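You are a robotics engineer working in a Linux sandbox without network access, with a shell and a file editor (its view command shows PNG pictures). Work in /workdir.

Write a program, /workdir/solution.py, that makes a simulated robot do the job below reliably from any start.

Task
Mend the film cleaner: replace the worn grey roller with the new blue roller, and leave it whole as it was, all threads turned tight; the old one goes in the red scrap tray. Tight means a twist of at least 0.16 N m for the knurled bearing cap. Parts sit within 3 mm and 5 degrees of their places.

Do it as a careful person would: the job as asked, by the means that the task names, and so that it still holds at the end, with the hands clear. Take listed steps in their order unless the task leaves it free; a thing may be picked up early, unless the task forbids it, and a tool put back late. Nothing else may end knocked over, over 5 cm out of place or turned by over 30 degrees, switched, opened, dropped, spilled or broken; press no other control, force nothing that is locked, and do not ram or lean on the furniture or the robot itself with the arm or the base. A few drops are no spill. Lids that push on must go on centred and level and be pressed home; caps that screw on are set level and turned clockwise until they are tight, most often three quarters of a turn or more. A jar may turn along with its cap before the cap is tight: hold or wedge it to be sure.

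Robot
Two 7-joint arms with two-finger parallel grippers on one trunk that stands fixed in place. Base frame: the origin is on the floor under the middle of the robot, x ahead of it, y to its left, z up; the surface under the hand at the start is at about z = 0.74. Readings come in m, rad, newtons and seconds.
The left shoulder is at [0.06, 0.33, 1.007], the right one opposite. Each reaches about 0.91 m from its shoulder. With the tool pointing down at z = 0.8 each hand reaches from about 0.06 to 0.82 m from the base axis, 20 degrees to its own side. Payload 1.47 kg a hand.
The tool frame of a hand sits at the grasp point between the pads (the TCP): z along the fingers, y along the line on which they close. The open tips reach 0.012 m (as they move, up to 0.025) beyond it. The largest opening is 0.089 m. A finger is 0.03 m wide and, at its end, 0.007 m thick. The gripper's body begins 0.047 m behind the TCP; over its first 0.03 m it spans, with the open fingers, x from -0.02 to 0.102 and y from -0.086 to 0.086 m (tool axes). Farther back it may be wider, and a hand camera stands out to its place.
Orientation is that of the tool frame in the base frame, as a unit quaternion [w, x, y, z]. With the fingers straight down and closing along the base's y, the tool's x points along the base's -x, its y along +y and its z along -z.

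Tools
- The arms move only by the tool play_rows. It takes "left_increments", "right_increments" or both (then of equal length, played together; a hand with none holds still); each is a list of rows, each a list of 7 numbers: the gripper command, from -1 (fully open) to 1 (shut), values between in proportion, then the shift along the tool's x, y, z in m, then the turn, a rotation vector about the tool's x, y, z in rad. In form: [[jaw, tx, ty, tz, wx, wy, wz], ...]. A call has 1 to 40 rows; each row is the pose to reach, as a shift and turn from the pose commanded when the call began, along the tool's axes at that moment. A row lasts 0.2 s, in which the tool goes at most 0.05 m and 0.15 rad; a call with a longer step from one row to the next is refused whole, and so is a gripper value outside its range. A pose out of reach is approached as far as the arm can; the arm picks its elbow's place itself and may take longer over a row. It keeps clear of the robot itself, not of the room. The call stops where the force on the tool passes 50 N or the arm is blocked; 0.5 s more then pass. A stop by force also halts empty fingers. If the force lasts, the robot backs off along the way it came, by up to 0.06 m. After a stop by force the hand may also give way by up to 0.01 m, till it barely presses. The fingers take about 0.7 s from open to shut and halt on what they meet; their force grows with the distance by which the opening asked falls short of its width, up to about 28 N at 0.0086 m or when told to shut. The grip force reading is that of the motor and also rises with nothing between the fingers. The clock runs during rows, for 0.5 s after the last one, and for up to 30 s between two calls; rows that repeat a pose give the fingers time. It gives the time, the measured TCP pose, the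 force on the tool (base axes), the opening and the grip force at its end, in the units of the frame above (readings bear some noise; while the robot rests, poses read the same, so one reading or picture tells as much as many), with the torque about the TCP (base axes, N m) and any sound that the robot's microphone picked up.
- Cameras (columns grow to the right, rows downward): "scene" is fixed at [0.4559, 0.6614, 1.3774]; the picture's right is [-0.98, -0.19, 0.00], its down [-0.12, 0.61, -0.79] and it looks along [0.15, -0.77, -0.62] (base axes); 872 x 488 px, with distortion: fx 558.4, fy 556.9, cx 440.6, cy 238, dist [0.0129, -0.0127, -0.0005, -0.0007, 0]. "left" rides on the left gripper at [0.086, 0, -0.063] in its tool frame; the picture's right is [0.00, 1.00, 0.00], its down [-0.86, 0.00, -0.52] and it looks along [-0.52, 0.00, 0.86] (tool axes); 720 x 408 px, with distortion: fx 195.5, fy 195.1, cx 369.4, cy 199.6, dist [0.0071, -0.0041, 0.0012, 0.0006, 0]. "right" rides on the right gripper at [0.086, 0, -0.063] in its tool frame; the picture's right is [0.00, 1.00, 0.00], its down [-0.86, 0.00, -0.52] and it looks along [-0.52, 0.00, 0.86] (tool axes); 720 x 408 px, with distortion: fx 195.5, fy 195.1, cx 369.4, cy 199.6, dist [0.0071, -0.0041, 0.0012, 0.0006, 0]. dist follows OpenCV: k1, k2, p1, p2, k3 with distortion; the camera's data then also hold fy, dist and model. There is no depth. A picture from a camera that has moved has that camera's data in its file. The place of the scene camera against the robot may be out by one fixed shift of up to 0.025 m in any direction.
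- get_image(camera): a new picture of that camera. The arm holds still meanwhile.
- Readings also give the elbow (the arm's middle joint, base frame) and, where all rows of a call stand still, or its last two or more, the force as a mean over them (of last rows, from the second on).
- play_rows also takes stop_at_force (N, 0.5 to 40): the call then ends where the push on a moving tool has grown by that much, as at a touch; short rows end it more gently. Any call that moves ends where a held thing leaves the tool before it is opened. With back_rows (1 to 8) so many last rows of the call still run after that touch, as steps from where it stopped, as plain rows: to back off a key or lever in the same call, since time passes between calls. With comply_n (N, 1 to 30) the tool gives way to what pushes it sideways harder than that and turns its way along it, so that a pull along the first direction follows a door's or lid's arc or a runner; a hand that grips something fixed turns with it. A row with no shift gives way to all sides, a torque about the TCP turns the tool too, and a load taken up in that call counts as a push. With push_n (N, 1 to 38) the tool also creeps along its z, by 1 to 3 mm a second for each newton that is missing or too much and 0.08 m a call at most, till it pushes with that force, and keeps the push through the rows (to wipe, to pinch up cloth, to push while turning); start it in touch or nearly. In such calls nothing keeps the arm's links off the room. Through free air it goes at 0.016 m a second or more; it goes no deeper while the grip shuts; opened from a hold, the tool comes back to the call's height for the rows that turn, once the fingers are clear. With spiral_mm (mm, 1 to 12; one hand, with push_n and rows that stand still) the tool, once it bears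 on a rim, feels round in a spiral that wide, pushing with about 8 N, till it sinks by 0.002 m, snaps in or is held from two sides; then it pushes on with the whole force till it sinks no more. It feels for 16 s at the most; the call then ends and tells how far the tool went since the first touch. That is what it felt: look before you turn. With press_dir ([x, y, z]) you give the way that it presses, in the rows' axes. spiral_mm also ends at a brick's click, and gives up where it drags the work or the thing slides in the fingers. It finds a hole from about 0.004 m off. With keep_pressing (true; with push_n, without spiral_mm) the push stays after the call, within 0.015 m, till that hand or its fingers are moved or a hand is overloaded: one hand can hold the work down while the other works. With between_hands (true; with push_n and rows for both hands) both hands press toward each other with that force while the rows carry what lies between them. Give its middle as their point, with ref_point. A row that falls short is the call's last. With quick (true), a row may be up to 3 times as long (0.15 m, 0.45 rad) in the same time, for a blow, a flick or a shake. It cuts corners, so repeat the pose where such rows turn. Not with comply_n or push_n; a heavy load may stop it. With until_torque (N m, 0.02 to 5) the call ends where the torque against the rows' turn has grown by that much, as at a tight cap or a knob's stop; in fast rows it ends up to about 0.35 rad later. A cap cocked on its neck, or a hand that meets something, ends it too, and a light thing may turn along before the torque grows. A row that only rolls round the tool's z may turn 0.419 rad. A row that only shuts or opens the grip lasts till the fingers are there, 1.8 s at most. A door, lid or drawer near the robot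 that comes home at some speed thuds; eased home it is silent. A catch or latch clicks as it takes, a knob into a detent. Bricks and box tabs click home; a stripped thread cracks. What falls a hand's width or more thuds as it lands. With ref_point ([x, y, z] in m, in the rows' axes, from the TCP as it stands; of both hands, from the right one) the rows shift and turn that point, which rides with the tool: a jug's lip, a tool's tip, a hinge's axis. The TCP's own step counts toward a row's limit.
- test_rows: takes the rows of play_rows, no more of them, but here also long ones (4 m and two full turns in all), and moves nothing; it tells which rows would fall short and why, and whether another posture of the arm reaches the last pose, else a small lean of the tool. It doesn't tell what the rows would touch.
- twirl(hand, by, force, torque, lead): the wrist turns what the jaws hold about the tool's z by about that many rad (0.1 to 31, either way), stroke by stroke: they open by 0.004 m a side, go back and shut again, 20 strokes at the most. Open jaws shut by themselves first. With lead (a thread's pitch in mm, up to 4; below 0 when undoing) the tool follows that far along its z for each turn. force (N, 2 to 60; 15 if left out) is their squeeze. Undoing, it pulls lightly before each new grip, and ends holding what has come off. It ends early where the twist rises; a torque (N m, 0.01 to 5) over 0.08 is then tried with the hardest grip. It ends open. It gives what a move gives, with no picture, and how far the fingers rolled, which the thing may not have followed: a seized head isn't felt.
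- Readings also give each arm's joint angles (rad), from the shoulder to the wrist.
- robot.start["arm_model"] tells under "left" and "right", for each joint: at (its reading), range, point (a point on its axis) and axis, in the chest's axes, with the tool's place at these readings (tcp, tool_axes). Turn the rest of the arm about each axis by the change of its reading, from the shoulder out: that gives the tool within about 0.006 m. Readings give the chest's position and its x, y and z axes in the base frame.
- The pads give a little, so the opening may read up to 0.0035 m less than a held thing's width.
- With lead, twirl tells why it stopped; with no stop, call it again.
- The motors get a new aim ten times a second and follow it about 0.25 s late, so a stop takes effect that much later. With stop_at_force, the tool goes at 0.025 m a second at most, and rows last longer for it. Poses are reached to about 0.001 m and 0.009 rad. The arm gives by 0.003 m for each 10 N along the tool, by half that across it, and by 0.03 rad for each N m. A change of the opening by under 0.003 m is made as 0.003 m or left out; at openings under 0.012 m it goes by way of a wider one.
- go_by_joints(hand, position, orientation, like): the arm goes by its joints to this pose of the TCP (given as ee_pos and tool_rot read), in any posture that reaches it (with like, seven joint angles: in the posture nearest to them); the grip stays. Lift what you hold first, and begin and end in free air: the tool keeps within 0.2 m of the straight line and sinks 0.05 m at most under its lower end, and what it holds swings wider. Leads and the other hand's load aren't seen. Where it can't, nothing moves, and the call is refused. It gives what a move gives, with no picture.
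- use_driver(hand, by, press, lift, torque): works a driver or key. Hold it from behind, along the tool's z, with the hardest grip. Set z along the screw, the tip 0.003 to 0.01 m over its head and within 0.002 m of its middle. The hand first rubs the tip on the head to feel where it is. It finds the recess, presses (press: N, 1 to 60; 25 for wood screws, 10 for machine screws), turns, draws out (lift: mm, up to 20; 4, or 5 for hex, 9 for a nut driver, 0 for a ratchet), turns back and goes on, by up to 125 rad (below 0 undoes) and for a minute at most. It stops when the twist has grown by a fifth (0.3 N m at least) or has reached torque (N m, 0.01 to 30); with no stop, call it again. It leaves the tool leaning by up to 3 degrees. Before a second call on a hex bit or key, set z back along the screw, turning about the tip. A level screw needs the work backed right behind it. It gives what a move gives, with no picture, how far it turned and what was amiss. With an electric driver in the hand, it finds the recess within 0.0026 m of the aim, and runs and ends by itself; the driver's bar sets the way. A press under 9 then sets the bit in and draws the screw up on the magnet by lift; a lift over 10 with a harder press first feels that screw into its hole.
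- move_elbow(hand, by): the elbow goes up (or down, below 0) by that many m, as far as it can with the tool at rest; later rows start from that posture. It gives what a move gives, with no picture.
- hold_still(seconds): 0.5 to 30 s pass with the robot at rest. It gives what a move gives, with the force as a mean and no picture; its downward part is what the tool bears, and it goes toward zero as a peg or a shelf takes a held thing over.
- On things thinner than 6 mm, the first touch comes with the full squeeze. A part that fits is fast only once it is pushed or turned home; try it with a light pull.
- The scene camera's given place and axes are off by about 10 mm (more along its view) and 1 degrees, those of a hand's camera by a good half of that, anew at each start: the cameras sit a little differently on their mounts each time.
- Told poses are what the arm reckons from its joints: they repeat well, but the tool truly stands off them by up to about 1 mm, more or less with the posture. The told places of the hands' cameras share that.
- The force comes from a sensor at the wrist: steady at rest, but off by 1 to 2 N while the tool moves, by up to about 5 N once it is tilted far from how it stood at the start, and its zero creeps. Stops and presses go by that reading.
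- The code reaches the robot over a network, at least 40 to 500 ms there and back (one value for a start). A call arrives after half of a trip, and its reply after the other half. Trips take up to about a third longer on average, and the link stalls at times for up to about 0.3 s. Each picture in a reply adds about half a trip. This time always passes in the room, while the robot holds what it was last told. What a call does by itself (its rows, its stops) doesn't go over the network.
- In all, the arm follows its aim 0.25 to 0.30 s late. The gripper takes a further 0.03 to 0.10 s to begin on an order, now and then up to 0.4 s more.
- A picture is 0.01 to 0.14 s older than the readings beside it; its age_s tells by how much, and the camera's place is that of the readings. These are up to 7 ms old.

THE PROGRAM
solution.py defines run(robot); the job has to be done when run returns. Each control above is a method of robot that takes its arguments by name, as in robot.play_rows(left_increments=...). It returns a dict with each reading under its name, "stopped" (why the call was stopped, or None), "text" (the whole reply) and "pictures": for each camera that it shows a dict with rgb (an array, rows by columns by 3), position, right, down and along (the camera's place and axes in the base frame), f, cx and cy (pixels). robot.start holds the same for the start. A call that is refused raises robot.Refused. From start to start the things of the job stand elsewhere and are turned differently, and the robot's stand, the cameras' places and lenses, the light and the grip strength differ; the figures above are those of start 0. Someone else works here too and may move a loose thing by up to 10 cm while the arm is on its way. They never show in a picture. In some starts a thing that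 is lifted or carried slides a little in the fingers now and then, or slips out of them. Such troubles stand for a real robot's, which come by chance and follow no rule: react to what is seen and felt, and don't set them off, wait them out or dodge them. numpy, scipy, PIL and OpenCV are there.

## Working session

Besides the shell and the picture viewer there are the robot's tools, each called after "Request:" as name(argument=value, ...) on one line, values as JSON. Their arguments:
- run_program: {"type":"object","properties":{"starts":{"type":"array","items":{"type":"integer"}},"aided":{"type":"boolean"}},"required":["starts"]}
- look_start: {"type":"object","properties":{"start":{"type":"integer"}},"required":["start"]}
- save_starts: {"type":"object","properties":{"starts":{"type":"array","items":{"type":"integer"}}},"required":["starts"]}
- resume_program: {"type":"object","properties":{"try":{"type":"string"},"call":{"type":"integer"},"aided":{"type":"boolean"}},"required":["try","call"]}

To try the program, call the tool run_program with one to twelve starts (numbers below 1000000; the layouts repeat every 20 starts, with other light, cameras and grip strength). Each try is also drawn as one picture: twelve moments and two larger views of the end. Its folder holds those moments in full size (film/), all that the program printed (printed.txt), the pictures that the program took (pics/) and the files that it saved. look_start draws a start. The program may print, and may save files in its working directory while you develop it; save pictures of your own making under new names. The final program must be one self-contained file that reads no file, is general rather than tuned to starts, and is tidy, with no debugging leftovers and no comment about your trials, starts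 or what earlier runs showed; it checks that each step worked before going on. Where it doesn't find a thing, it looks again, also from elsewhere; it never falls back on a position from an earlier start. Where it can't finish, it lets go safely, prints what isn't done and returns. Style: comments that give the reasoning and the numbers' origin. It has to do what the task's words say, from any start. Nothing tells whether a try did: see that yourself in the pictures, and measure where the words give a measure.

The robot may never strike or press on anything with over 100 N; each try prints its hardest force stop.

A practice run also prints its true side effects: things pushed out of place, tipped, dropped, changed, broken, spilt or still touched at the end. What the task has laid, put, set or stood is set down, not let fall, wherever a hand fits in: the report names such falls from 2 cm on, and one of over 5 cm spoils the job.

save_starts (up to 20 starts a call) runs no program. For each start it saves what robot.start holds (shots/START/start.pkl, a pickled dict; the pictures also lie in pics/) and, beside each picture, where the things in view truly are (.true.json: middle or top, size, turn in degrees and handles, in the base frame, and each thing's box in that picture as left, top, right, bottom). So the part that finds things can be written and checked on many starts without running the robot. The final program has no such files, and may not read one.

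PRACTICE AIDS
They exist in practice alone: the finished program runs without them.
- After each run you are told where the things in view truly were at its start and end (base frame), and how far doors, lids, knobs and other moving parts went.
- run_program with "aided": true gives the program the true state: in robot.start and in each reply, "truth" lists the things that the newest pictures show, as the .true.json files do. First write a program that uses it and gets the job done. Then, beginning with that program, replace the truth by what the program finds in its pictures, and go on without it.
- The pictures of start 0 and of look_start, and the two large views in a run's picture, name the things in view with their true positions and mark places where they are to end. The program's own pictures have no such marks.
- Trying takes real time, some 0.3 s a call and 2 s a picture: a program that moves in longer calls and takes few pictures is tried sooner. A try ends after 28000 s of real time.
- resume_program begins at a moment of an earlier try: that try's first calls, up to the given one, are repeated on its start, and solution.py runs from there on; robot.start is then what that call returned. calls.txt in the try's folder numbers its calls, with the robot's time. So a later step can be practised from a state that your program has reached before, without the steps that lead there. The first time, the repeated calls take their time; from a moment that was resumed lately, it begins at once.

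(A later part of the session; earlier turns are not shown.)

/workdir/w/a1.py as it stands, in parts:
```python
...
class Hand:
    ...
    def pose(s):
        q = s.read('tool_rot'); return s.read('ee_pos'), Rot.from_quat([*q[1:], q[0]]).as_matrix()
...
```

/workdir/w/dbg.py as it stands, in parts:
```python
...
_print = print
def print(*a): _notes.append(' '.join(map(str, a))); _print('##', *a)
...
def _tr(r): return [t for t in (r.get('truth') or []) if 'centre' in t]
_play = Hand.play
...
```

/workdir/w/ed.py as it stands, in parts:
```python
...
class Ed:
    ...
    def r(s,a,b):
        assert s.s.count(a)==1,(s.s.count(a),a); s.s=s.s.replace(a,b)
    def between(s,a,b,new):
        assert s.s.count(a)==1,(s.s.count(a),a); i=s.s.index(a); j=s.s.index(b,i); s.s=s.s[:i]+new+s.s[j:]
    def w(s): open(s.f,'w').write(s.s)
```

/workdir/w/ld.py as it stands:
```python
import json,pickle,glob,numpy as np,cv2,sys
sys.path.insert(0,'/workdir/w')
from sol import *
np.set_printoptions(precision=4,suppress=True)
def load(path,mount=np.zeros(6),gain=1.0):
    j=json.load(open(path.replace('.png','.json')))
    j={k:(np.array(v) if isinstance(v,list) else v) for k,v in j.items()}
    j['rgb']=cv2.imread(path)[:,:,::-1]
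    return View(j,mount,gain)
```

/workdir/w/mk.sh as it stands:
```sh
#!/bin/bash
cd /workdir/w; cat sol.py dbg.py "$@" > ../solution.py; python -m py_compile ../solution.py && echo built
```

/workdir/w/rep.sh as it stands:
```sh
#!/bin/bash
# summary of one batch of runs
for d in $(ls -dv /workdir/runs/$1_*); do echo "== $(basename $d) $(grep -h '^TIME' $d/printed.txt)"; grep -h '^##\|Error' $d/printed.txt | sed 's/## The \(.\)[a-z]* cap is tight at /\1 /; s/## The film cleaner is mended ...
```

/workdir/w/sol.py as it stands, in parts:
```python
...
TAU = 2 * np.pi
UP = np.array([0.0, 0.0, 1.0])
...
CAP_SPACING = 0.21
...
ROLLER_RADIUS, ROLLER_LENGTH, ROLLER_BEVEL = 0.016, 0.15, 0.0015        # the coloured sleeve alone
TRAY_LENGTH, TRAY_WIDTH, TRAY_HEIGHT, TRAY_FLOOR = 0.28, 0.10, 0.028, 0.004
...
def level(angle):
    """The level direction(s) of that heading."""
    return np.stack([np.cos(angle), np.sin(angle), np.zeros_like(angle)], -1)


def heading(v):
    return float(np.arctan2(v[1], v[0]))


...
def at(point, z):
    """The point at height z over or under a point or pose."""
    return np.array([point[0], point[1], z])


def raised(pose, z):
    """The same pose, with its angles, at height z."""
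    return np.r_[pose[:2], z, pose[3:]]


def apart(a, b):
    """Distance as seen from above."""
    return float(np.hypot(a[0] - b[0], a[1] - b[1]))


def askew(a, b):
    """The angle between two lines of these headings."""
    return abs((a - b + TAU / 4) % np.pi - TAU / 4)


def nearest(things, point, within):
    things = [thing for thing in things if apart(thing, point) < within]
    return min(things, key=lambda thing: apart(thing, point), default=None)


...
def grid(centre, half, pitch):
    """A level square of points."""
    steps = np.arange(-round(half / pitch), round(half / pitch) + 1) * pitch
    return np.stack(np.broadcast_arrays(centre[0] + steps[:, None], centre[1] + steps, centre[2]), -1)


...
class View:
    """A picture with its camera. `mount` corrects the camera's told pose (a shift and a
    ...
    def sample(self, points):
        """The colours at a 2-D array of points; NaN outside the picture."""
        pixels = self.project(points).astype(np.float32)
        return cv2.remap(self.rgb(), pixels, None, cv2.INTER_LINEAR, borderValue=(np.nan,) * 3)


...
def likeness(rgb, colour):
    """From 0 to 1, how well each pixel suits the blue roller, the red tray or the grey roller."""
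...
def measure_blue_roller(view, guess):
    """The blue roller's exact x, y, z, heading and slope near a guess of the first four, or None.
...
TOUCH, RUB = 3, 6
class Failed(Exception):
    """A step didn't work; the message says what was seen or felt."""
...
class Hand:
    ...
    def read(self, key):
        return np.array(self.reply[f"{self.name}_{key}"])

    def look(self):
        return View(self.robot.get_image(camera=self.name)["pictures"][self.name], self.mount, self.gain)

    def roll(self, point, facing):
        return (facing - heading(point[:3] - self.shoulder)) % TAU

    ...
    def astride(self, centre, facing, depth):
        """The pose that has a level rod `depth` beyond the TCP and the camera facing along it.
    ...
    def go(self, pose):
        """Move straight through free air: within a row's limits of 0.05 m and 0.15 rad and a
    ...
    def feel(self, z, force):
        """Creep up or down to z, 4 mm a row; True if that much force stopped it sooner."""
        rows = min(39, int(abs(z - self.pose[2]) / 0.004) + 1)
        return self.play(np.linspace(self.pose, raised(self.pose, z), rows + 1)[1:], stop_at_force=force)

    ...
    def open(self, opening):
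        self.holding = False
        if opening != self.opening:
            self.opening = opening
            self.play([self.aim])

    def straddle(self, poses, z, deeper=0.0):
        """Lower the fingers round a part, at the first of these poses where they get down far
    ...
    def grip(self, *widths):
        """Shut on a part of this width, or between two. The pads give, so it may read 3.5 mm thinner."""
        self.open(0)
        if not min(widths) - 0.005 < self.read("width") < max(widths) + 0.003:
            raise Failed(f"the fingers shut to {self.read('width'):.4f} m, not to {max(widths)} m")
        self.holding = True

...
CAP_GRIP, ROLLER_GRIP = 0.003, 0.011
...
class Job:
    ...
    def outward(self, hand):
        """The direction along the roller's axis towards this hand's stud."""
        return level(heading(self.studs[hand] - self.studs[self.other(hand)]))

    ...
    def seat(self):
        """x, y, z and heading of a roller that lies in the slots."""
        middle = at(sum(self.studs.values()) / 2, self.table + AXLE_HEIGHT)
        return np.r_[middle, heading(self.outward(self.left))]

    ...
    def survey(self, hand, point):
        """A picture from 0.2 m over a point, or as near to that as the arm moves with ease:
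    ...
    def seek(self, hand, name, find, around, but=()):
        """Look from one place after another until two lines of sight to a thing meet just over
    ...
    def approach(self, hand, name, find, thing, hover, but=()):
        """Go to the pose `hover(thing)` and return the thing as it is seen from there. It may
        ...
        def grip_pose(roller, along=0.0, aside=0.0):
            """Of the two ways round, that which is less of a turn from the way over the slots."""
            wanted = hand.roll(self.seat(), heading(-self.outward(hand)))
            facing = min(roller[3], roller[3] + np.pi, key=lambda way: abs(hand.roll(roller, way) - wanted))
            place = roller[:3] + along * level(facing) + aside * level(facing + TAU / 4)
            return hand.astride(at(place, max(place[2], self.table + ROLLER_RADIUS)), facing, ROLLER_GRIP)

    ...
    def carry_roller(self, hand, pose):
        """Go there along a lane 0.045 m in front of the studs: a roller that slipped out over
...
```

View /tmp/m.png

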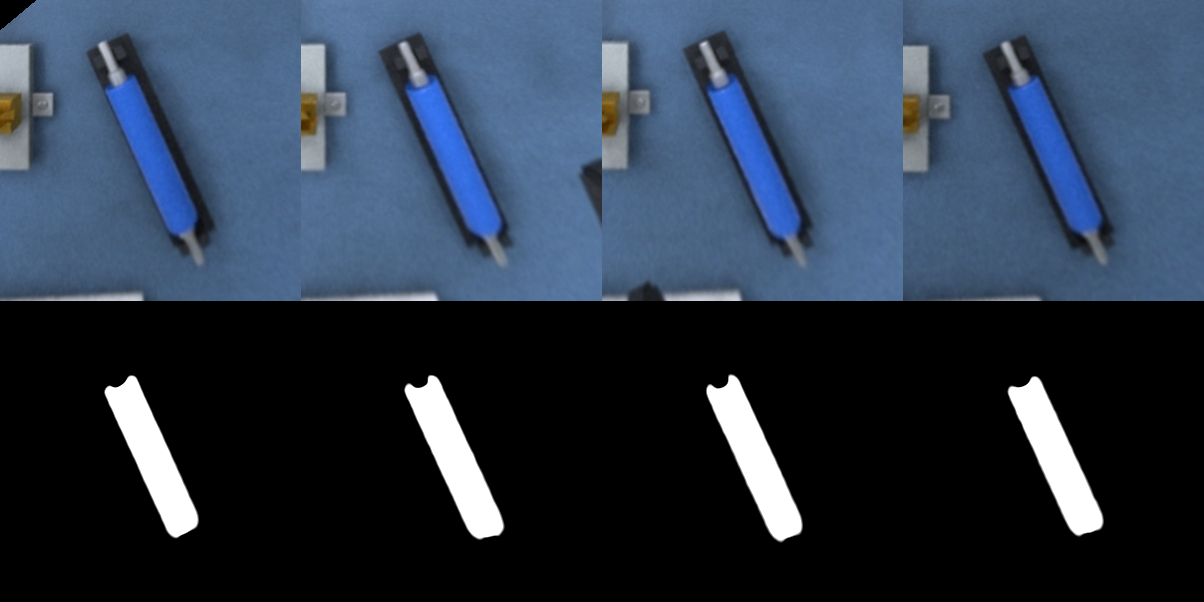

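```bash
cd /workdir/w; grep -n 'l .*\(pick_roller\|carry_roller\|lower_into\)' ../runs/019_start83/printed.txt | sed -E 's/  +/ /g; s/ j \[[^]]*\]//' | cut -c1-230 | tail -12; cat > t_c.py <<'EOF'
from ld import *
import sol
from multiprocessing import Pool
def find2(colour, view, around, reach):
    length, width = (TRAY_LENGTH, TRAY_WIDTH) if colour == "red" else (ROLLER_LENGTH, 2 * ROLLER_RADIUS)
    points = grid(around, reach + length / 2, 0.002)
    like = likeness(cv2.GaussianBlur(np.nan_to_num(view.sample(points)), (0, 0), 0.8), colour)
    offsets, angles, scores = grid(np.zeros(3), 0.65 * length, 0.002), np.arange(90) * np.pi / 90, []
    for angle in angles:
        beyond = np.maximum(abs(offsets @ level(angle)) - length / 2,
                            abs(offsets @ level(angle + TAU / 4)) - width / 2)
        inside = np.interp(beyond, [-0.004, 0], [1, 0])
        band = np.interp(beyond, [0, 0.004, 0.02], [0, 1, 0])
        scores.append(cv2.filter2D(like, -1, inside / inside.sum() - band / band.sum()))
    best = np.max(scores, 0)
    top = ndimage.maximum_filter(best, 41)
    out=[list(points[(best > 0.55) & (best == top)])]
    for f in (0.97,0.94,0.9):
        labels,n=ndimage.label((top>0.55)&(best>f*top),np.ones((3,3)))
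        out.append([points[labels==l].mean(0) for l in labels[(best > 0.55) & (best == top)]])
    sm=cv2.GaussianBlur(best,(0,0),3)
    out.append(list(points[(best > 0.55) & (sm == ndimage.maximum_filter(sm,41))]))
    return out
def one(f):
    cv2.setNumThreads(1)
    p=pickle.load(open(f,'rb'))
    if 'gain' not in p or not p['truth']: return []
    v=View(p,p['mount'],p['gain']); R=[]
    for col in (['blue'] if 'blue' in f else ['grey','red']):
        ts=[t for t in p['truth'] if col in t['name'] and 'centre' in t]
        if not ts: continue
        c=np.array(ts[0]['centre'])
        if col=='red': c[2]=0.768
        o=find2(col,v,c,0.04); ns=[nearest(x,c,0.03) for x in o]
        R.append((col,[np.nan if n is None else apart(n,c)*1e3 for n in ns]))
    return R
if __name__=='__main__':
    fs=[f for r in ('016','017','018','019','021') for f in glob.glob(f'/workdir/runs/{r}_*/p_*roller*survey.pkl')+glob.glob(f'/workdir/runs/{r}_*/p_*roller*approach.pkl')]
    R=sum(Pool(8).map(one,fs),[])
    for col in ('blue','grey','red'):
        E=np.array([e for c,e in R if c==col]); print(col,len(E),'found',(~np.isnan(E)).sum(0)); print(np.nanpercentile(E,[50,90,99,100],axis=0).round(1))
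EOF
nproc; time python t_c.py
```

```text
175:t346 l e_roller.pick_roller.straddle.open [0.6104 0.2694 0.8171 2.7225] e [-0. -0. 0.3] [ 0 0 -1] F [-0.2 0. -0.1] T [-0.02 -0.02 0.01] w 0.054 
176:t347 l lue_roller.pick_roller.straddle.go [0.6355 0.2496 0.8169 2.7244] e [ 0.3 -0.2 0.1] [-3 2 0] F [0.1 0. 0. ] T [-0.02 0.03 0.01] w 0.054 
177:t350 l e_roller.pick_roller.straddle.feel [0.6352 0.2503 0.7741 2.7244] e [-0. 0.5 -0.6] [-3 2 2] F [-0.1 0.5 -0.1] T [-0.07 0. 0.01] w 0.054 IH [-29.2 -8.6 10.2] y-24 t15 z0.764
178:t352 l _blue_roller.pick_roller.grip.open [0.6355 0.2503 0.7747 2.7244] e [0.3 0.3 0.2] [-2 3 -1] F [-0.4 1.8 0.2] T [-0.06 -0.02 -0.01] w 0.0326 IH [-29.4 -0.8 10.7] y-25 t11 z0.764
179:t356 l fit_blue_roller.pick_roller.feel [0.6356 0.2497 0.8267 2.7268] e [ 0.4 -0.3 0.3] [0 0 1] F [ 0.3 0.5 -3.1] T [-0.12 -0.02 0.01] w 0.0326 IH [-29.7 -1.5 10.8] y-25 t11 z0.816
180:t357 l fit_blue_roller.carry_roller.go [0.6355 0.2498 0.8265 2.7268] e [ 0.3 -0.2 0.1] [0 0 3] F [ 0.3 0.3 -3. ] T [-0.1 -0.02 0. ] w 0.0326 IH [-29.5 -1.4 10.6] y-25 t11 z0.816
181:t362 l fit_blue_roller.carry_roller.go [0.6356 0.0622 0.8269 4.7096] e [ 0.6 -0.6 0.5] [-2 -4 -1] F [-0.2 0.2 -2.7] T [ 0.03 -0.01 0.01] w 0.0326 IH [-29.2 -0.5 11. ] y89 t11 z0.816
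182:t363 l fit_blue_roller.carry_roller.go [0.6809 0.0624 0.8264 4.7096] e [ 0.2 -0.4 0. ] [-2 -4 -1] F [ 0. -0.1 -3. ] T [0.09 0.02 0. ] w 0.0326 IH [-29.4 -0.8 10.5] y89 t11 z0.816
185:t365 l it_blue_roller.lower_into_slots.go [0.681 0.0656 0.8114 4.7096] e [0.6 0.4 0.1] [-2 -4 -1] F [-0.2 0.3 -2.9] T [ 0.03 -0.02 0. ] w 0.0318 IH [-29.6 0.1 10.5] y89 t11 z0.801
186:t368 l _blue_roller.lower_into_slots.feel [0.6805 0.0654 0.7977 4.7138] e [ 0.1 0.2 20.4] [ 2 -1 -1] F [-0.5 0.2 -2.8] T [ 0.05 -0.04 0.01] w 0.0314 the force on the tool changed IH [-29.4 0.4 11.7] y90 t12 z0.786
187:t370 l fit_blue_roller.lower_into_slots [0.6803 0.0647 0.7874 4.7152] e [ -0.1 -0.5 -10.3] [ 4 -7 -1] F [-7. 1.9 2.5] T [-0.08 0.03 0.09] w 0.0314 IH [-28.6 -0.4 11.6] y90 t12 z0.776
188:t379 l fit_blue_roller.lower_into_slots [0.68 0.065 0.7833 4.7096] e [-0.3 0.3 -4.1] [ -6 -35 7] F [-0.1 0.4 -0.3] T [-0.54 0. 0.01] w 0.0314 : it sank and bears again, or i IH [-29.5 0.1 11.6] y90 t12 z0.773
2
blue 278 found [257 257 258 257 257]
[[ 2.8  6.1  6.1  6.4  4.5]
 [ 6.3 10.8 12.1 12.1  8.9]
 [21.8 22.7 23.4 24.  14.4]
 [29.7 25.5 29.7 25.8 24.1]]
grey 320 found [270 271 271 271 269]
[[ 2.8  4.5  4.4  4.3  4.5]
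 [14.1 12.6 10.9  9.9 16. ]
 [22.3 25.6 26.6 27.4 20.1]
 [26.3 28.5 29.3 29.6 26. ]]
red 320 found [241 241 241 241 240]
[[ 2.   1.4  1.6  1.4  2. ]
 [ 4.5  5.4  6.1  6.6  6.3]
 [ 8.2 15.7 16.5 16.3 15.4]
 [26.1 25.7 27.2 28.8 22.1]]
real	1m48.786s
user	3m31.073s
sys	0m0.975s
```

```bash
cd /workdir/w; cat ed.py; python - <<'EOF'
from ed import Ed
e=Ed()
e.r('''        self.tray = None

    @property''','''        self.snags = []             # places where the fingers would take something along with a roller
        self.tray = None

    @property''')
e.between('''        def grip_pose(roller, along=0.0, aside=0.0):''','''        name, find = f"{colour} roller"''','''        def grip_pose(roller, along=0.0, aside=0.0):
            """Of the two ways round, that which is less of a turn from the way over the slots."""
            wanted = hand.roll(self.seat(), heading(-self.outward(hand)))
            facing = min(roller[3], roller[3] + np.pi, key=lambda way: abs(hand.roll(roller, way) - wanted))
            place = roller[:3] + along * (level(roller[3]) + slope * UP) + aside * level(facing + TAU / 4)
            return hand.astride(at(place, max(place[2], self.table + ROLLER_RADIUS)), facing, ROLLER_GRIP)

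''')
e.r('''        name, find = f"{colour} roller", partial(find_bars, colour)
''','''        name, find, slope = f"{colour} roller", partial(find_bars, colour), 0.0
''')
e.between('''        # Where something lies against its middle''','''        return (roller[:3] - hand.pose[:3]) @ level(hand.pose[3])''','''            slope = roller[4]
            if is_first_look:               # it lies on its rest, whose two forks are spaced like the studs
                self.snags += [roller[:3] + end * CAP_SPACING / 2 * level(roller[3]) for end in (-1, 1)]
        # Where something lies against or under its middle, the fingers may fit in their own width farther along.
        offsets = [(0, 0), *product((0.03, -0.03), (0, 0.009, -0.009))]
        poses = [grip_pose(roller, *offset) for offset in offsets]
        poses.sort(key=lambda pose: nearest(self.snags, pose, 0.03) is not None)
        hand.straddle(poses, self.clear_z, doubt)
        hand.grip(2 * ROLLER_RADIUS)
        # Level, it hangs a good 5 mm less deep than a cap. Its 2.4 N and its rubbing in two slots add up.
        droop = abs(slope) * AXLE_LENGTH / 2
        if hand.feel(max(self.carry_z - 0.005 + droop, hand.pose[2] + 0.02), 2 * RUB):
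            raise Failed(f"the {name} is caught on something")
        if hand.read("width") > 2 * ROLLER_RADIUS + 0.0005:     # by itself it reads a little under its size
            self.snags.append(hand.pose)
            raise Failed(f"something else came up with the {name}")
''')
e.r('''        if colour not in self.rollers:      # the search for the spare begins beside the cleaner
''','''        is_first_look = colour not in self.rollers
        if is_first_look:                   # the search for the spare begins beside the cleaner
''')
e.r('''AXLE_HEIGHT = 0.033                 # a fitted roller's axis over the table
''','''AXLE_LENGTH = 0.238
AXLE_HEIGHT = 0.033                 # a fitted roller's axis over the table
''')
e.w()
EOF
grep -n 'def pick_roller' -A48 sol.py
```

```text
import sys
class Ed:
    def __init__(s,f='/workdir/w/sol.py'): s.f=f; s.s=open(f).read()
    def r(s,a,b):
        assert s.s.count(a)==1,(s.s.count(a),a); s.s=s.s.replace(a,b)
    def between(s,a,b,new):
        assert s.s.count(a)==1,(s.s.count(a),a); i=s.s.index(a); j=s.s.index(b,i); s.s=s.s[:i]+new+s.s[j:]
    def w(s): open(s.f,'w').write(s.s)
861:    def pick_roller(self, hand, colour):
862-        """Take a roller, wherever it lies, and lift it. Returns how far its middle lies from the
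863-        fingers the way the camera faces, which is 0 unless something was in their way there."""
864-        def grip_pose(roller, along=0.0, aside=0.0):
865-            """Of the two ways round, that which is less of a turn from the way over the slots."""
866-            wanted = hand.roll(self.seat(), heading(-self.outward(hand)))
867-            facing = min(roller[3], roller[3] + np.pi, key=lambda way: abs(hand.roll(roller, way) - wanted))
868-            place = roller[:3] + along * (level(roller[3]) + slope * UP) + aside * level(facing + TAU / 4)
869-            return hand.astride(at(place, max(place[2], self.table + ROLLER_RADIUS)), facing, ROLLER_GRIP)
870-
871-        name, find, slope = f"{colour} roller", partial(find_bars, colour), 0.0
872-        is_first_look = colour not in self.rollers
873-        if is_first_look:                   # the search for the spare begins beside the cleaner
874-            beside = at(self.studs[hand] + 0.12 * self.outward(hand), self.table + 1.5 * ROLLER_RADIUS)
875-            self.rollers[colour] = self.seek(hand, name, find, beside)
876-        hand.open(0.07)
877-        roller = self.approach(hand, name, find, self.rollers[colour],
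878-                               lambda roller: raised(grip_pose(roller), roller[2] + 0.08))
879-        doubt = 0.008                       # of a height found from afar; too deep a grip does no harm
880-        if apart(roller, self.seat()) < 0.02 and askew(roller[3], self.seat()[3]) < 0.06:
881-            roller, doubt = self.seat(), 0
882-        self.rollers[colour] = roller
883-        hand.go(raised(grip_pose(roller), roller[2] + 0.05))
884-        if colour == "blue":
885-            roller, doubt = measure_blue_roller(hand.look(), roller), 0
886-            if roller is None or apart(roller, self.rollers[colour]) > 0.02:
887-                raise Failed("the blue roller is no longer under the hand")
888-            slope = roller[4]
889-            if is_first_look:               # it lies on its rest, whose two forks are spaced like the studs
890-                self.snags += [roller[:3] + end * CAP_SPACING / 2 * level(roller[3]) for end in (-1, 1)]
891-        # Where something lies against or under its middle, the fingers may fit in their own width farther along.
892-        offsets = [(0, 0), *product((0.03, -0.03), (0, 0.009, -0.009))]
893-        poses = [grip_pose(roller, *offset) for offset in offsets]
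894-        poses.sort(key=lambda pose: nearest(self.snags, pose, 0.03) is not None)
895-        hand.straddle(poses, self.clear_z, doubt)
896-        hand.grip(2 * ROLLER_RADIUS)
897-        # Level, it hangs a good 5 mm less deep than a cap. Its 2.4 N and its rubbing in two slots add up.
898-        droop = abs(slope) * AXLE_LENGTH / 2
899-        if hand.feel(max(self.carry_z - 0.005 + droop, hand.pose[2] + 0.02), 2 * RUB):
900-            raise Failed(f"the {name} is caught on something")
901-        if hand.read("width") > 2 * ROLLER_RADIUS + 0.0005:     # by itself it reads a little under its size
902-            self.snags.append(hand.pose)
903-            raise Failed(f"something else came up with the {name}")
904-        return (roller[:3] - hand.pose[:3]) @ level(hand.pose[3])
905-
906-    def carry_roller(self, hand, pose):
907-        """Go there along a lane 0.045 m in front of the studs: a roller that slipped out over
908-        a stud would bounce off it, and might roll out of reach."""
909-        for corner in (hand.pose, pose):
```

```bash
cd /workdir/w; python - <<'EOF'
from ed import Ed
e=Ed()
e.r('''        self.snags = []             # places where the fingers would take something along with a roller
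''','''        self.snags = {}             # and the places where the fingers would take something else along
''')
e.r('''# for each colour: x, y, z and heading, as last known
''','''# for each colour: x, y, z and heading, as last known,
''')
e.between('''    def pick_roller(self, hand, colour):''','''    def carry_roller''','''    def roller_grip(self, hand, place, axis):
        """The pose for taking a roller of that heading at that place: of the two ways round,
        that which is less of a turn from the way over the slots."""
        wanted = hand.roll(self.seat(), heading(-self.outward(hand)))
        facing = min(axis, axis + np.pi, key=lambda way: abs(hand.roll(place, way) - wanted))
        return hand.astride(at(place, max(place[2], self.table + ROLLER_RADIUS)), facing, ROLLER_GRIP)

    def find_roller(self, hand, colour):
        """Bring the open hand close over a roller, wherever it lies. Returns its x, y, z, heading
        and slope, and how much lower than that it may be."""
        def hover(roller, height=0.08):
            return raised(self.roller_grip(hand, roller, roller[3]), roller[2] + height)

        name, find = f"{colour} roller", partial(find_bars, colour)
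        if colour not in self.rollers:      # the search for the spare begins beside the cleaner
            beside = at(self.studs[hand] + 0.12 * self.outward(hand), self.table + 1.5 * ROLLER_RADIUS)
            self.rollers[colour] = self.seek(hand, name, find, beside)
        hand.open(0.07)
        roller = self.approach(hand, name, find, self.rollers[colour], hover)
        doubt = 0.008                       # of a height found from afar
        if apart(roller, self.seat()) < 0.02 and askew(roller[3], self.seat()[3]) < 0.06:
            roller, doubt = self.seat(), 0
        self.rollers[colour] = roller
        hand.go(hover(roller, 0.05))
        if colour == "grey":
            return np.r_[roller, 0], doubt
        measured = measure_blue_roller(hand.look(), roller)
        if measured is None or apart(measured, roller) > 0.02:
            raise Failed("the blue roller is no longer under the hand")
        # At first it lies on its rest, whose two forks are as wide as it is, and spaced like the studs.
        forks = measured[:3] + np.outer([0.5, -0.5], CAP_SPACING * level(measured[3]))
        self.snags.setdefault("blue", list(forks))
        return measured, 0

    def pick_roller(self, hand, colour):
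        """Take a roller and lift it. Returns how far its middle lies from the fingers the way the
        camera faces, which is 0 unless something was in their way there."""
        roller, doubt = self.find_roller(hand, colour)
        middle, axis, slope = roller[:3], roller[3], roller[4]
        # Where something lies against or under its middle, the fingers may fit in their own
        # width farther along, or with one of them close by its side.
        offsets = np.array([(0, 0), *product((0.03, -0.03), (0, 0.009, -0.009))])
        places = middle + offsets @ [level(axis) + slope * UP, level(axis + TAU / 4)]
        snags = self.snags.setdefault(colour, [])
        places = sorted(places, key=lambda place: nearest(snags, place, 0.03) is not None)
        hand.straddle([self.roller_grip(hand, place, axis) for place in places], self.clear_z, doubt)
        hand.grip(2 * ROLLER_RADIUS)
        # Level, it hangs a good 5 mm less deep than a cap. Its 2.4 N and its rubbing in two slots add up.
        z = max(self.carry_z - 0.005 + abs(slope) * AXLE_LENGTH / 2, hand.pose[2] + 0.02)
        if hand.feel(z, 2 * RUB):
            raise Failed(f"the {colour} roller is caught on something")
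        if hand.read("width") > 2 * ROLLER_RADIUS + 0.0005:     # by itself it reads just under its size
            snags.append(hand.pose)
            raise Failed(f"something else comes up with the {colour} roller")
        return (middle - hand.pose[:3]) @ level(hand.pose[3])

''')
e.w()
EOF
python - <<'EOF'
# first-leg length and rest heading for each layout
import json,glob,numpy as np
for s in range(20):
    f=glob.glob(f'/workdir/shots/{s}/pics/*.true.json')
    T={}
    for g in f:
        j=json.load(open(g)); 
        for t in (j if isinstance(j,list) else j.get('things',[])):
            if 'centre' in t or 'middle' in t: T[t['name']]=t
    b=[t for n,t in T.items() if 'blue' in n]; g=[t for n,t in T.items() if 'grey' in n]
    if not b or not g: print(s,list(T)); continue
    b,g=b[0],g[0]; bc=np.array(b.get('centre',b.get('middle'))); gc=np.array(g.get('centre',g.get('middle')))
    a=np.radians(g['yaw']); fr=np.array([-abs(np.sin(a)),np.cos(a)*np.sign(np.sin(a)),0])
    leg=0.045-(bc-gc)@fr; d=np.radians(b['yaw'])
    print(s,bc,'leg %.3f'%leg,'rel heading %.0f'%((b['yaw']-np.degrees(np.arctan2(-fr[1],-fr[0]))+90)%180-90))
EOF
```

```text
0 [0.609 0.217 0.764] leg 0.074 rel heading -33
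1 [0.618 0.289 0.764] leg 0.083 rel heading 25
2 [0.675 0.31  0.764] leg 0.040 rel heading 9
3 [0.612 0.27  0.764] leg -0.023 rel heading -24
4 [0.591 0.295 0.764] leg -0.044 rel heading 12
5 [0.49  0.27  0.764] leg -0.045 rel heading -1
6 [0.541 0.387 0.764] leg -0.044 rel heading -8
7 [0.636 0.309 0.764] leg 0.051 rel heading -12
8 [0.614 0.26  0.764] leg 0.079 rel heading 22
9 [0.555 0.146 0.764] leg 0.020 rel heading -1
10 [0.506 0.213 0.764] leg -0.029 rel heading 18
11 [0.643 0.278 0.764] leg 0.108 rel heading -32
12 [0.514 0.394 0.764] leg -0.071 rel heading -7
13 [0.633 0.189 0.764] leg 0.048 rel heading 32
14 [0.485 0.228 0.764] leg -0.050 rel heading -3
15 [0.605 0.278 0.764] leg 0.020 rel heading -11
16 [0.618 0.389 0.764] leg 0.083 rel heading -33
17 [0.573 0.23  0.764] leg -0.012 rel heading -30
18 [0.485 0.358 0.764] leg -0.050 rel heading 30
19 [0.521 0.209 0.764] leg -0.014 rel heading 20
```

```bash
cd /workdir/w; cat > inj2.py <<'EOF'

_done = set()
def _lay(robot):
    b = [t for t in _tr(robot.start) if 'blue' in t['name']][0]['centre']
    return int(np.argmin(np.linalg.norm(_LAY - b[:2], axis=1)))
# along (towards the robot), aside, turn, lower
_D = {0: (0.085, 0.0, 0.0, 0.0), 1: (0.088, 0.002, 0.16, 0.02), 2: (0.105, 0, 0, 0.025), 7: (0.1, 0.0, 0.2, 0.02), 8: (0.12, 0.0, -0.1, 0.02), 11: (0.075, 0.003, 0.1, 0.0),
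      13: (0.06, 0, 0, 0.0), 16: (0.11, 0.0, 0.6, 0.025), 12: (-0.09, 0, 0.05, 0.02), 14: (-0.105, 0, -0.3, 0.025), 15: (0.135, 0, 0, 0.01), 17: (0.095, 0.012, 0.0, 0.0)}
def HOOK(s, who, poses, k):
    if _done or not s.holding or not who.endswith('fit_blue_roller.carry_roller.go'): return
    _done.add(1); d, a, t, low = _D[_lay(s.robot)]
    ax = level(s.pose[3]); ax = ax * -np.sign(ax[0]); here = s.pose + np.r_[d * ax + a * np.cross(UP, ax), t, 0, 0]
    _play(s, np.linspace(s.pose, here, 9)[1:]); here[2] -= low; _play(s, np.linspace(s.pose, here, 4)[1:])
    s.robot.play_rows(**{s.name + '_increments': [[-0.3, 0, 0, 0, 0, 0, 0]] * 3})
    s.holding = False; s.opening = 0.058
    _play(s, np.linspace(s.pose, here + [0, 0, 0.025 + low, 0, 0, 0], 9)[1:]); s.opening = 0; _play(s, [s.pose]); s.holding = True
    print('INJECT', d, a, t, low); poses[:] = s.pose
    for t in _tr(s.robot.get_image(camera='left')):
        if 'blue' in t['name'] or 'rest' in t['name']: _print('NOW', t['name'], t['centre'], t['yaw'], t['foot_top_z'])
EOF
./mk.sh inj0.py inj2.py
```

```text
built
```

Request:
run_program(starts=[100,101,102,107,108,111,112,113,114,115,116,117], aided=true)

```text
start 100: the program ran to its end; ended at 565 s after 286 calls; force stops 0; side effects: none; picture: runs/023_start100/film.png
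truly, at the start (base frame, m): new blue roller middle [0.609, 0.217, 0.764], turned -33.0 degrees; knurled bearing cap middle [0.58, 0.09, 0.794], turned -90.0 degrees; knurled bearing cap middle [0.58, -0.12, 0.794], turned -90.0 degrees; worn grey roller middle [0.58, -0.015, 0.773], turned -90.0 degrees; red scrap tray top [0.61, -0.27, 0.744], turned 180.0 degrees; red scrap tray middle [0.61, -0.27, 0.754], turned 180.0 degrees; roller rest middle [0.609, 0.218, 0.753], turned -33.0 degrees
truly, at the end (base frame, m): new blue roller middle [0.58, -0.014, 0.773], turned 90.0 degrees; knurled bearing cap middle [0.58, 0.09, 0.794], turned 15.0 degrees; knurled bearing cap middle [0.58, -0.12, 0.794], turned -6.0 degrees; worn grey roller middle [0.612, -0.272, 0.76], turned 0.0 degrees; red scrap tray top [0.611, -0.27, 0.744], turned 180.0 degrees; red scrap tray middle [0.611, -0.27, 0.754], turned 180.0 degrees; roller rest middle [0.61, 0.218, 0.753], turned -33.0 degrees

start 101: the program ran to its end; ended at 588 s after 277 calls; force stops 0; side effects: none; picture: runs/023_start101/film.png
truly, at the start (base frame, m): new blue roller middle [0.618, 0.289, 0.764], turned 24.0 degrees; knurled bearing cap middle [0.58, 0.14, 0.794], turned -90.0 degrees; knurled bearing cap middle [0.58, -0.07, 0.794], turned -90.0 degrees; worn grey roller middle [0.58, 0.035, 0.773], turned -90.0 degrees; red scrap tray top [0.61, -0.22, 0.744], turned 180.0 degrees; roller rest middle [0.618, 0.29, 0.753], turned 24.0 degrees; red scrap tray middle [0.61, -0.22, 0.754], turned 180.0 degrees
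truly, at the end (base frame, m): new blue roller middle [0.58, 0.034, 0.773], turned 90.0 degrees; knurled bearing cap middle [0.58, 0.14, 0.794], turned 13.0 degrees; knurled bearing cap middle [0.58, -0.07, 0.794], turned 8.0 degrees; worn grey roller middle [0.61, -0.224, 0.76], turned 0.0 degrees; red scrap tray top [0.61, -0.22, 0.744], turned 180.0 degrees; roller rest middle [0.618, 0.289, 0.753], turned 25.0 degrees; red scrap tray middle [0.61, -0.22, 0.754], turned 180.0 degrees

start 102: the program ran to its end; ended at 581 s after 278 calls; force stops 0; side effects: none; picture: runs/023_start102/film.png
truly, at the start (base frame, m): new blue roller middle [0.675, 0.31, 0.764], turned 9.0 degrees; knurled bearing cap middle [0.68, 0.19, 0.794], turned -90.0 degrees; knurled bearing cap middle [0.68, -0.02, 0.794], turned -90.0 degrees; worn grey roller middle [0.68, 0.085, 0.773], turned -90.0 degrees; red scrap tray top [0.71, -0.17, 0.744], turned 180.0 degrees; roller rest middle [0.674, 0.311, 0.753], turned 9.0 degrees; red scrap tray middle [0.71, -0.17, 0.754], turned 180.0 degrees
truly, at the end (base frame, m): new blue roller middle [0.68, 0.084, 0.773], turned 90.0 degrees; knurled bearing cap middle [0.68, 0.19, 0.794], turned 11.0 degrees; knurled bearing cap middle [0.68, -0.02, 0.794], turned 7.0 degrees; worn grey roller middle [0.71, -0.171, 0.76], turned 0.0 degrees; red scrap tray top [0.71, -0.17, 0.744], turned 180.0 degrees; roller rest middle [0.672, 0.315, 0.753], turned 8.0 degrees; red scrap tray middle [0.71, -0.17, 0.754], turned 180.0 degrees

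start 107: the program ran to its end; ended at 633 s after 304 calls; force stops 0; side effects: none; picture: runs/023_start107/film.png
truly, at the start (base frame, m): new blue roller middle [0.636, 0.309, 0.764], turned -12.0 degrees; knurled bearing cap middle [0.63, 0.14, 0.794], turned -90.0 degrees; knurled bearing cap middle [0.63, -0.07, 0.794], turned -90.0 degrees; worn grey roller middle [0.63, 0.035, 0.773], turned -90.0 degrees; red scrap tray top [0.66, -0.22, 0.744], turned 180.0 degrees; red scrap tray middle [0.66, -0.22, 0.754], turned 180.0 degrees; roller rest middle [0.636, 0.31, 0.753], turned -12.0 degrees
truly, at the end (base frame, m): new blue roller middle [0.63, 0.035, 0.773], turned 90.0 degrees; knurled bearing cap middle [0.63, 0.14, 0.794], turned 13.0 degrees; knurled bearing cap middle [0.63, -0.07, 0.794], turned 11.0 degrees; worn grey roller middle [0.661, -0.225, 0.76], turned 0.0 degrees; red scrap tray top [0.661, -0.22, 0.744], turned 180.0 degrees; roller rest middle [0.635, 0.308, 0.753], turned -12.0 degrees; red scrap tray middle [0.661, -0.22, 0.754], turned 180.0 degrees

start 108: the program ran to its end; ended at 617 s after 328 calls; force stops 0; side effects: none; picture: runs/023_start108/film.png
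truly, at the start (base frame, m): new blue roller middle [0.614, 0.26, 0.764], turned 22.0 degrees; knurled bearing cap middle [0.58, 0.09, 0.794], turned -90.0 degrees; knurled bearing cap middle [0.58, -0.12, 0.794], turned -90.0 degrees; worn grey roller middle [0.58, -0.015, 0.773], turned -90.0 degrees; red scrap tray top [0.61, -0.27, 0.744], turned 180.0 degrees; roller rest middle [0.614, 0.261, 0.753], turned 22.0 degrees; red scrap tray middle [0.61, -0.27, 0.754], turned 180.0 degrees
truly, at the end (base frame, m): new blue roller middle [0.58, -0.015, 0.773], turned 90.0 degrees; knurled bearing cap middle [0.58, 0.09, 0.794], turned 12.0 degrees; knurled bearing cap middle [0.58, -0.12, 0.794], turned 7.0 degrees; worn grey roller middle [0.61, -0.274, 0.76], turned 0.0 degrees; red scrap tray top [0.61, -0.27, 0.744], turned 180.0 degrees; red scrap tray middle [0.61, -0.27, 0.754], turned 180.0 degrees; roller rest middle [0.613, 0.262, 0.753], turned 22.0 degrees

start 111: the program ran to its end; ended at 513 s after 240 calls; force stops 0; side effects: none; picture: runs/023_start111/film.png
truly, at the start (base frame, m): new blue roller middle [0.643, 0.278, 0.764], turned -32.0 degrees; knurled bearing cap middle [0.58, 0.14, 0.794], turned -90.0 degrees; knurled bearing cap middle [0.58, -0.07, 0.794], turned -90.0 degrees; worn grey roller middle [0.58, 0.035, 0.773], turned -90.0 degrees; red scrap tray top [0.61, -0.22, 0.744], turned 180.0 degrees; roller rest middle [0.643, 0.279, 0.753], turned -32.0 degrees; red scrap tray middle [0.61, -0.22, 0.754], turned 180.0 degrees
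truly, at the end (base frame, m): new blue roller middle [0.585, 0.318, 0.776], turned -28.0 degrees; knurled bearing cap middle [0.45, 0.104, 0.755], turned -56.0 degrees; worn grey roller middle [0.609, -0.222, 0.76], turned 0.0 degrees; roller rest middle [0.645, 0.279, 0.753], turned -32.0 degrees; red scrap tray middle [0.61, -0.22, 0.754], turned 180.0 degrees

start 112: the program ran to its end; ended at 544 s after 280 calls; force stops 0; side effects: none; picture: runs/023_start112/film.png
truly, at the start (base frame, m): new blue roller middle [0.514, 0.394, 0.764], turned -7.0 degrees; knurled bearing cap middle [0.63, 0.24, 0.794], turned -90.0 degrees; knurled bearing cap middle [0.63, 0.03, 0.794], turned -90.0 degrees; worn grey roller middle [0.63, 0.135, 0.773], turned -90.0 degrees; red scrap tray top [0.66, -0.12, 0.744], turned 180.0 degrees; roller rest middle [0.514, 0.396, 0.753], turned -7.0 degrees; red scrap tray middle [0.66, -0.12, 0.754], turned 180.0 degrees
truly, at the end (base frame, m): new blue roller middle [0.63, 0.135, 0.773], turned 90.0 degrees; knurled bearing cap middle [0.63, 0.24, 0.794], turned 10.0 degrees; knurled bearing cap middle [0.63, 0.03, 0.794], turned 13.0 degrees; worn grey roller middle [0.662, -0.122, 0.76], turned 0.0 degrees; red scrap tray top [0.661, -0.12, 0.744], turned -180.0 degrees; roller rest middle [0.513, 0.396, 0.753], turned -7.0 degrees; leaflet middle [0.859, 0.202, 0.873], turned -106.0 degrees; red scrap tray middle [0.661, -0.12, 0.754], turned -180.0 degrees

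start 113: the program ran to its end; ended at 655 s after 279 calls; force stops 0; side effects: none; picture: runs/023_start113/film.png
truly, at the start (base frame, m): new blue roller middle [0.633, 0.189, 0.764], turned 32.0 degrees; knurled bearing cap middle [0.63, 0.04, 0.794], turned -90.0 degrees; knurled bearing cap middle [0.63, -0.17, 0.794], turned -90.0 degrees; worn grey roller middle [0.63, -0.065, 0.773], turned -90.0 degrees; red scrap tray top [0.66, -0.32, 0.744], turned 180.0 degrees; roller rest middle [0.633, 0.19, 0.753], turned 32.0 degrees; red scrap tray middle [0.66, -0.32, 0.754], turned 180.0 degrees
truly, at the end (base frame, m): new blue roller middle [0.63, -0.064, 0.773], turned 90.0 degrees; knurled bearing cap middle [0.63, 0.04, 0.794], turned 15.0 degrees; knurled bearing cap middle [0.63, -0.17, 0.794], turned 9.0 degrees; worn grey roller middle [0.66, -0.323, 0.76], turned 0.0 degrees; red scrap tray top [0.66, -0.32, 0.744], turned 180.0 degrees; red scrap tray middle [0.66, -0.32, 0.754], turned 180.0 degrees; roller rest middle [0.633, 0.192, 0.753], turned 32.0 degrees

start 114: the program ran to its end; ended at 584 s after 294 calls; force stops 0; side effects: none; picture: runs/023_start114/film.png
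truly, at the start (base frame, m): new blue roller middle [0.485, 0.228, 0.764], turned -3.0 degrees; knurled bearing cap middle [0.58, 0.09, 0.794], turned -90.0 degrees; knurled bearing cap middle [0.58, -0.12, 0.794], turned -90.0 degrees; worn grey roller middle [0.58, -0.015, 0.773], turned -90.0 degrees; red scrap tray top [0.61, -0.27, 0.744], turned 180.0 degrees; red scrap tray middle [0.61, -0.27, 0.754], turned 180.0 degrees; roller rest middle [0.485, 0.229, 0.753], turned -3.0 degrees; leaflet middle [0.801, 0.097, 0.873], turned -74.0 degrees
truly, at the end (base frame, m): new blue roller middle [0.58, -0.015, 0.773], turned 90.0 degrees; knurled bearing cap middle [0.58, 0.09, 0.794], turned 11.0 degrees; knurled bearing cap middle [0.58, -0.12, 0.794], turned 8.0 degrees; worn grey roller middle [0.611, -0.272, 0.76], turned 0.0 degrees; red scrap tray top [0.61, -0.27, 0.744], turned 180.0 degrees; red scrap tray middle [0.61, -0.27, 0.754], turned 180.0 degrees; roller rest middle [0.484, 0.228, 0.753], turned -3.0 degrees

start 115: the program ran to its end; ended at 670 s after 312 calls; force stops 0; side effects: none; picture: runs/023_start115/film.png
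truly, at the start (base frame, m): new blue roller middle [0.605, 0.278, 0.764], turned -11.0 degrees; knurled bearing cap middle [0.63, 0.19, 0.794], turned -90.0 degrees; knurled bearing cap middle [0.63, -0.02, 0.794], turned -90.0 degrees; worn grey roller middle [0.63, 0.085, 0.773], turned -90.0 degrees; red scrap tray top [0.66, -0.17, 0.744], turned 180.0 degrees; red scrap tray middle [0.66, -0.17, 0.754], turned 180.0 degrees; roller rest middle [0.606, 0.28, 0.753], turned -11.0 degrees
truly, at the end (base frame, m): new blue roller middle [0.63, 0.086, 0.773], turned 90.0 degrees; knurled bearing cap middle [0.63, 0.19, 0.794], turned 9.0 degrees; knurled bearing cap middle [0.63, -0.02, 0.794], turned 52.0 degrees; worn grey roller middle [0.66, -0.176, 0.76], turned 0.0 degrees; red scrap tray top [0.661, -0.17, 0.744], turned 180.0 degrees; roller rest middle [0.605, 0.279, 0.753], turned -11.0 degrees; red scrap tray middle [0.661, -0.17, 0.754], turned 180.0 degrees

start 116: the program ran to its end; ended at 667 s after 293 calls; force stops 0; side effects: none; picture: runs/023_start116/film.png
truly, at the start (base frame, m): new blue roller middle [0.618, 0.389, 0.764], turned -33.0 degrees; knurled bearing cap middle [0.58, 0.24, 0.794], turned -90.0 degrees; knurled bearing cap middle [0.58, 0.03, 0.794], turned -90.0 degrees; worn grey roller middle [0.58, 0.135, 0.773], turned -90.0 degrees; red scrap tray top [0.61, -0.12, 0.744], turned 180.0 degrees; red scrap tray middle [0.61, -0.12, 0.754], turned 180.0 degrees; roller rest middle [0.619, 0.39, 0.753], turned -33.0 degrees
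truly, at the end (base frame, m): new blue roller middle [0.58, 0.135, 0.773], turned 90.0 degrees; knurled bearing cap middle [0.58, 0.24, 0.794], turned 7.0 degrees; knurled bearing cap middle [0.58, 0.03, 0.794], turned 11.0 degrees; worn grey roller middle [0.61, -0.124, 0.76], turned 0.0 degrees; red scrap tray top [0.61, -0.12, 0.744], turned 180.0 degrees; roller rest middle [0.62, 0.388, 0.753], turned -33.0 degrees; leaflet middle [0.889, 0.253, 0.873], turned -83.0 degrees; red scrap tray middle [0.61, -0.12, 0.754], turned 180.0 degrees

start 117: the program ran to its end; ended at 470 s after 232 calls; force stops 0; side effects: none; picture: runs/023_start117/film.png
truly, at the start (base frame, m): new blue roller middle [0.573, 0.23, 0.764], turned -30.0 degrees; knurled bearing cap middle [0.63, 0.09, 0.794], turned -90.0 degrees; knurled bearing cap middle [0.63, -0.12, 0.794], turned -90.0 degrees; worn grey roller middle [0.63, -0.015, 0.773], turned -90.0 degrees; red scrap tray top [0.66, -0.27, 0.744], turned 180.0 degrees; roller rest middle [0.574, 0.231, 0.753], turned -30.0 degrees; red scrap tray middle [0.66, -0.27, 0.754], turned 180.0 degrees
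truly, at the end (base frame, m): new blue roller middle [0.63, -0.014, 0.773], turned 90.0 degrees; knurled bearing cap middle [0.5, 0.05, 0.755], turned -56.0 degrees; knurled bearing cap middle [0.499, -0.081, 0.755], turned -37.0 degrees; worn grey roller middle [0.66, -0.273, 0.76], turned 0.0 degrees; red scrap tray top [0.661, -0.27, 0.744], turned 180.0 degrees; red scrap tray middle [0.661, -0.27, 0.754], turned 180.0 degrees; roller rest middle [0.574, 0.232, 0.753], turned -30.0 degrees
```

```bash
cd /workdir/w; cp sol.py ../solution.py; ./rep.sh 023
```

```text
== 023_start100 TIME 564.4
## INJECT 0.085 0.0 0.0 0.0|## Trying to fit the blue roller: the part slipped out of the fingers.|l 0.27|r 0.29|OK|
== 023_start101 TIME 587.6
## Trying to fit the blue roller: the part slipped out of the fingers.|l 0.26|r 0.25|OK|
== 023_start102 TIME 580.4
## INJECT 0.105 0 0 0.025|## Trying to fit the blue roller: the part slipped out of the fingers.|l 0.27|r 0.27|OK|
== 023_start107 TIME 632.8
## INJECT 0.1 0.0 0.2 0.02|## Trying to fit the blue roller: the part slipped out of the fingers.|## Trying to fit the blue roller: the blue roller isn't seen in the fingers.|l 0.26|r 0.25|OK|
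== 023_start108 TIME 617.1
## Trying to lay the grey roller in the tray: the part slipped out of the fingers.|## INJECT 0.12 0.0 -0.1 0.02|## Trying to fit the blue roller: the part slipped out of the fingers.|## Trying to fit the blue roller: the blue roller isn't seen in the fingers.|l 0.25|r 0.29|OK|
== 023_start111 TIME 512.5
## INJECT 0.075 0.003 0.1 0.0|## Trying to fit the blue roller: the part slipped out of the fingers.|## Trying to fit the blue roller: the blue roller isn't where it seems to be from above.|## Trying to fit the blue roller: the blue roller isn't where it seems to be from above.|## Trying to fit the blue roller: the blue roller isn't where it seems to be from above.|## Not done: fit the blue roller; screw the left cap tight; screw the right cap tight.|
== 023_start112 TIME 543.7
## INJECT -0.09 0 0.05 0.02|## Trying to fit the blue roller: the part slipped out of the fingers.|l 0.26|r 0.26|OK|
== 023_start113 TIME 653.7
## INJECT 0.06 0 0 0.0|## Trying to fit the blue roller: the part slipped out of the fingers.|l 0.25|r 0.29|OK|
== 023_start114 TIME 583.8
## INJECT -0.105 0 -0.3 0.025|## Trying to fit the blue roller: the part slipped out of the fingers.|l 0.28|r 0.31|OK|
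== 023_start115 TIME 669.0
## INJECT 0.135 0 0 0.01|## Trying to fit the blue roller: the part slipped out of the fingers.|l 0.28|## Trying to screw the right cap tight: the cap doesn't sink onto its thread.|r 0.27|OK|
== 023_start116 TIME 665.9
## INJECT 0.11 0.0 0.6 0.025|## Trying to fit the blue roller: the part slipped out of the fingers.|l 0.26|r 0.27|OK|
== 023_start117 TIME 469.8
## Trying to fit the blue roller: the part slipped out of the fingers.|## INJECT 0.095 0.012 0.0 0.0|## Trying to fit the blue roller: the part slipped out of the fingers.|## Trying to fit the blue roller: the left hand fell short of its pose.|## Trying to fit the blue roller: the blue roller is caught on something.|## Not done: fit the blue roller; screw the left cap tight; screw the right cap tight.|
```

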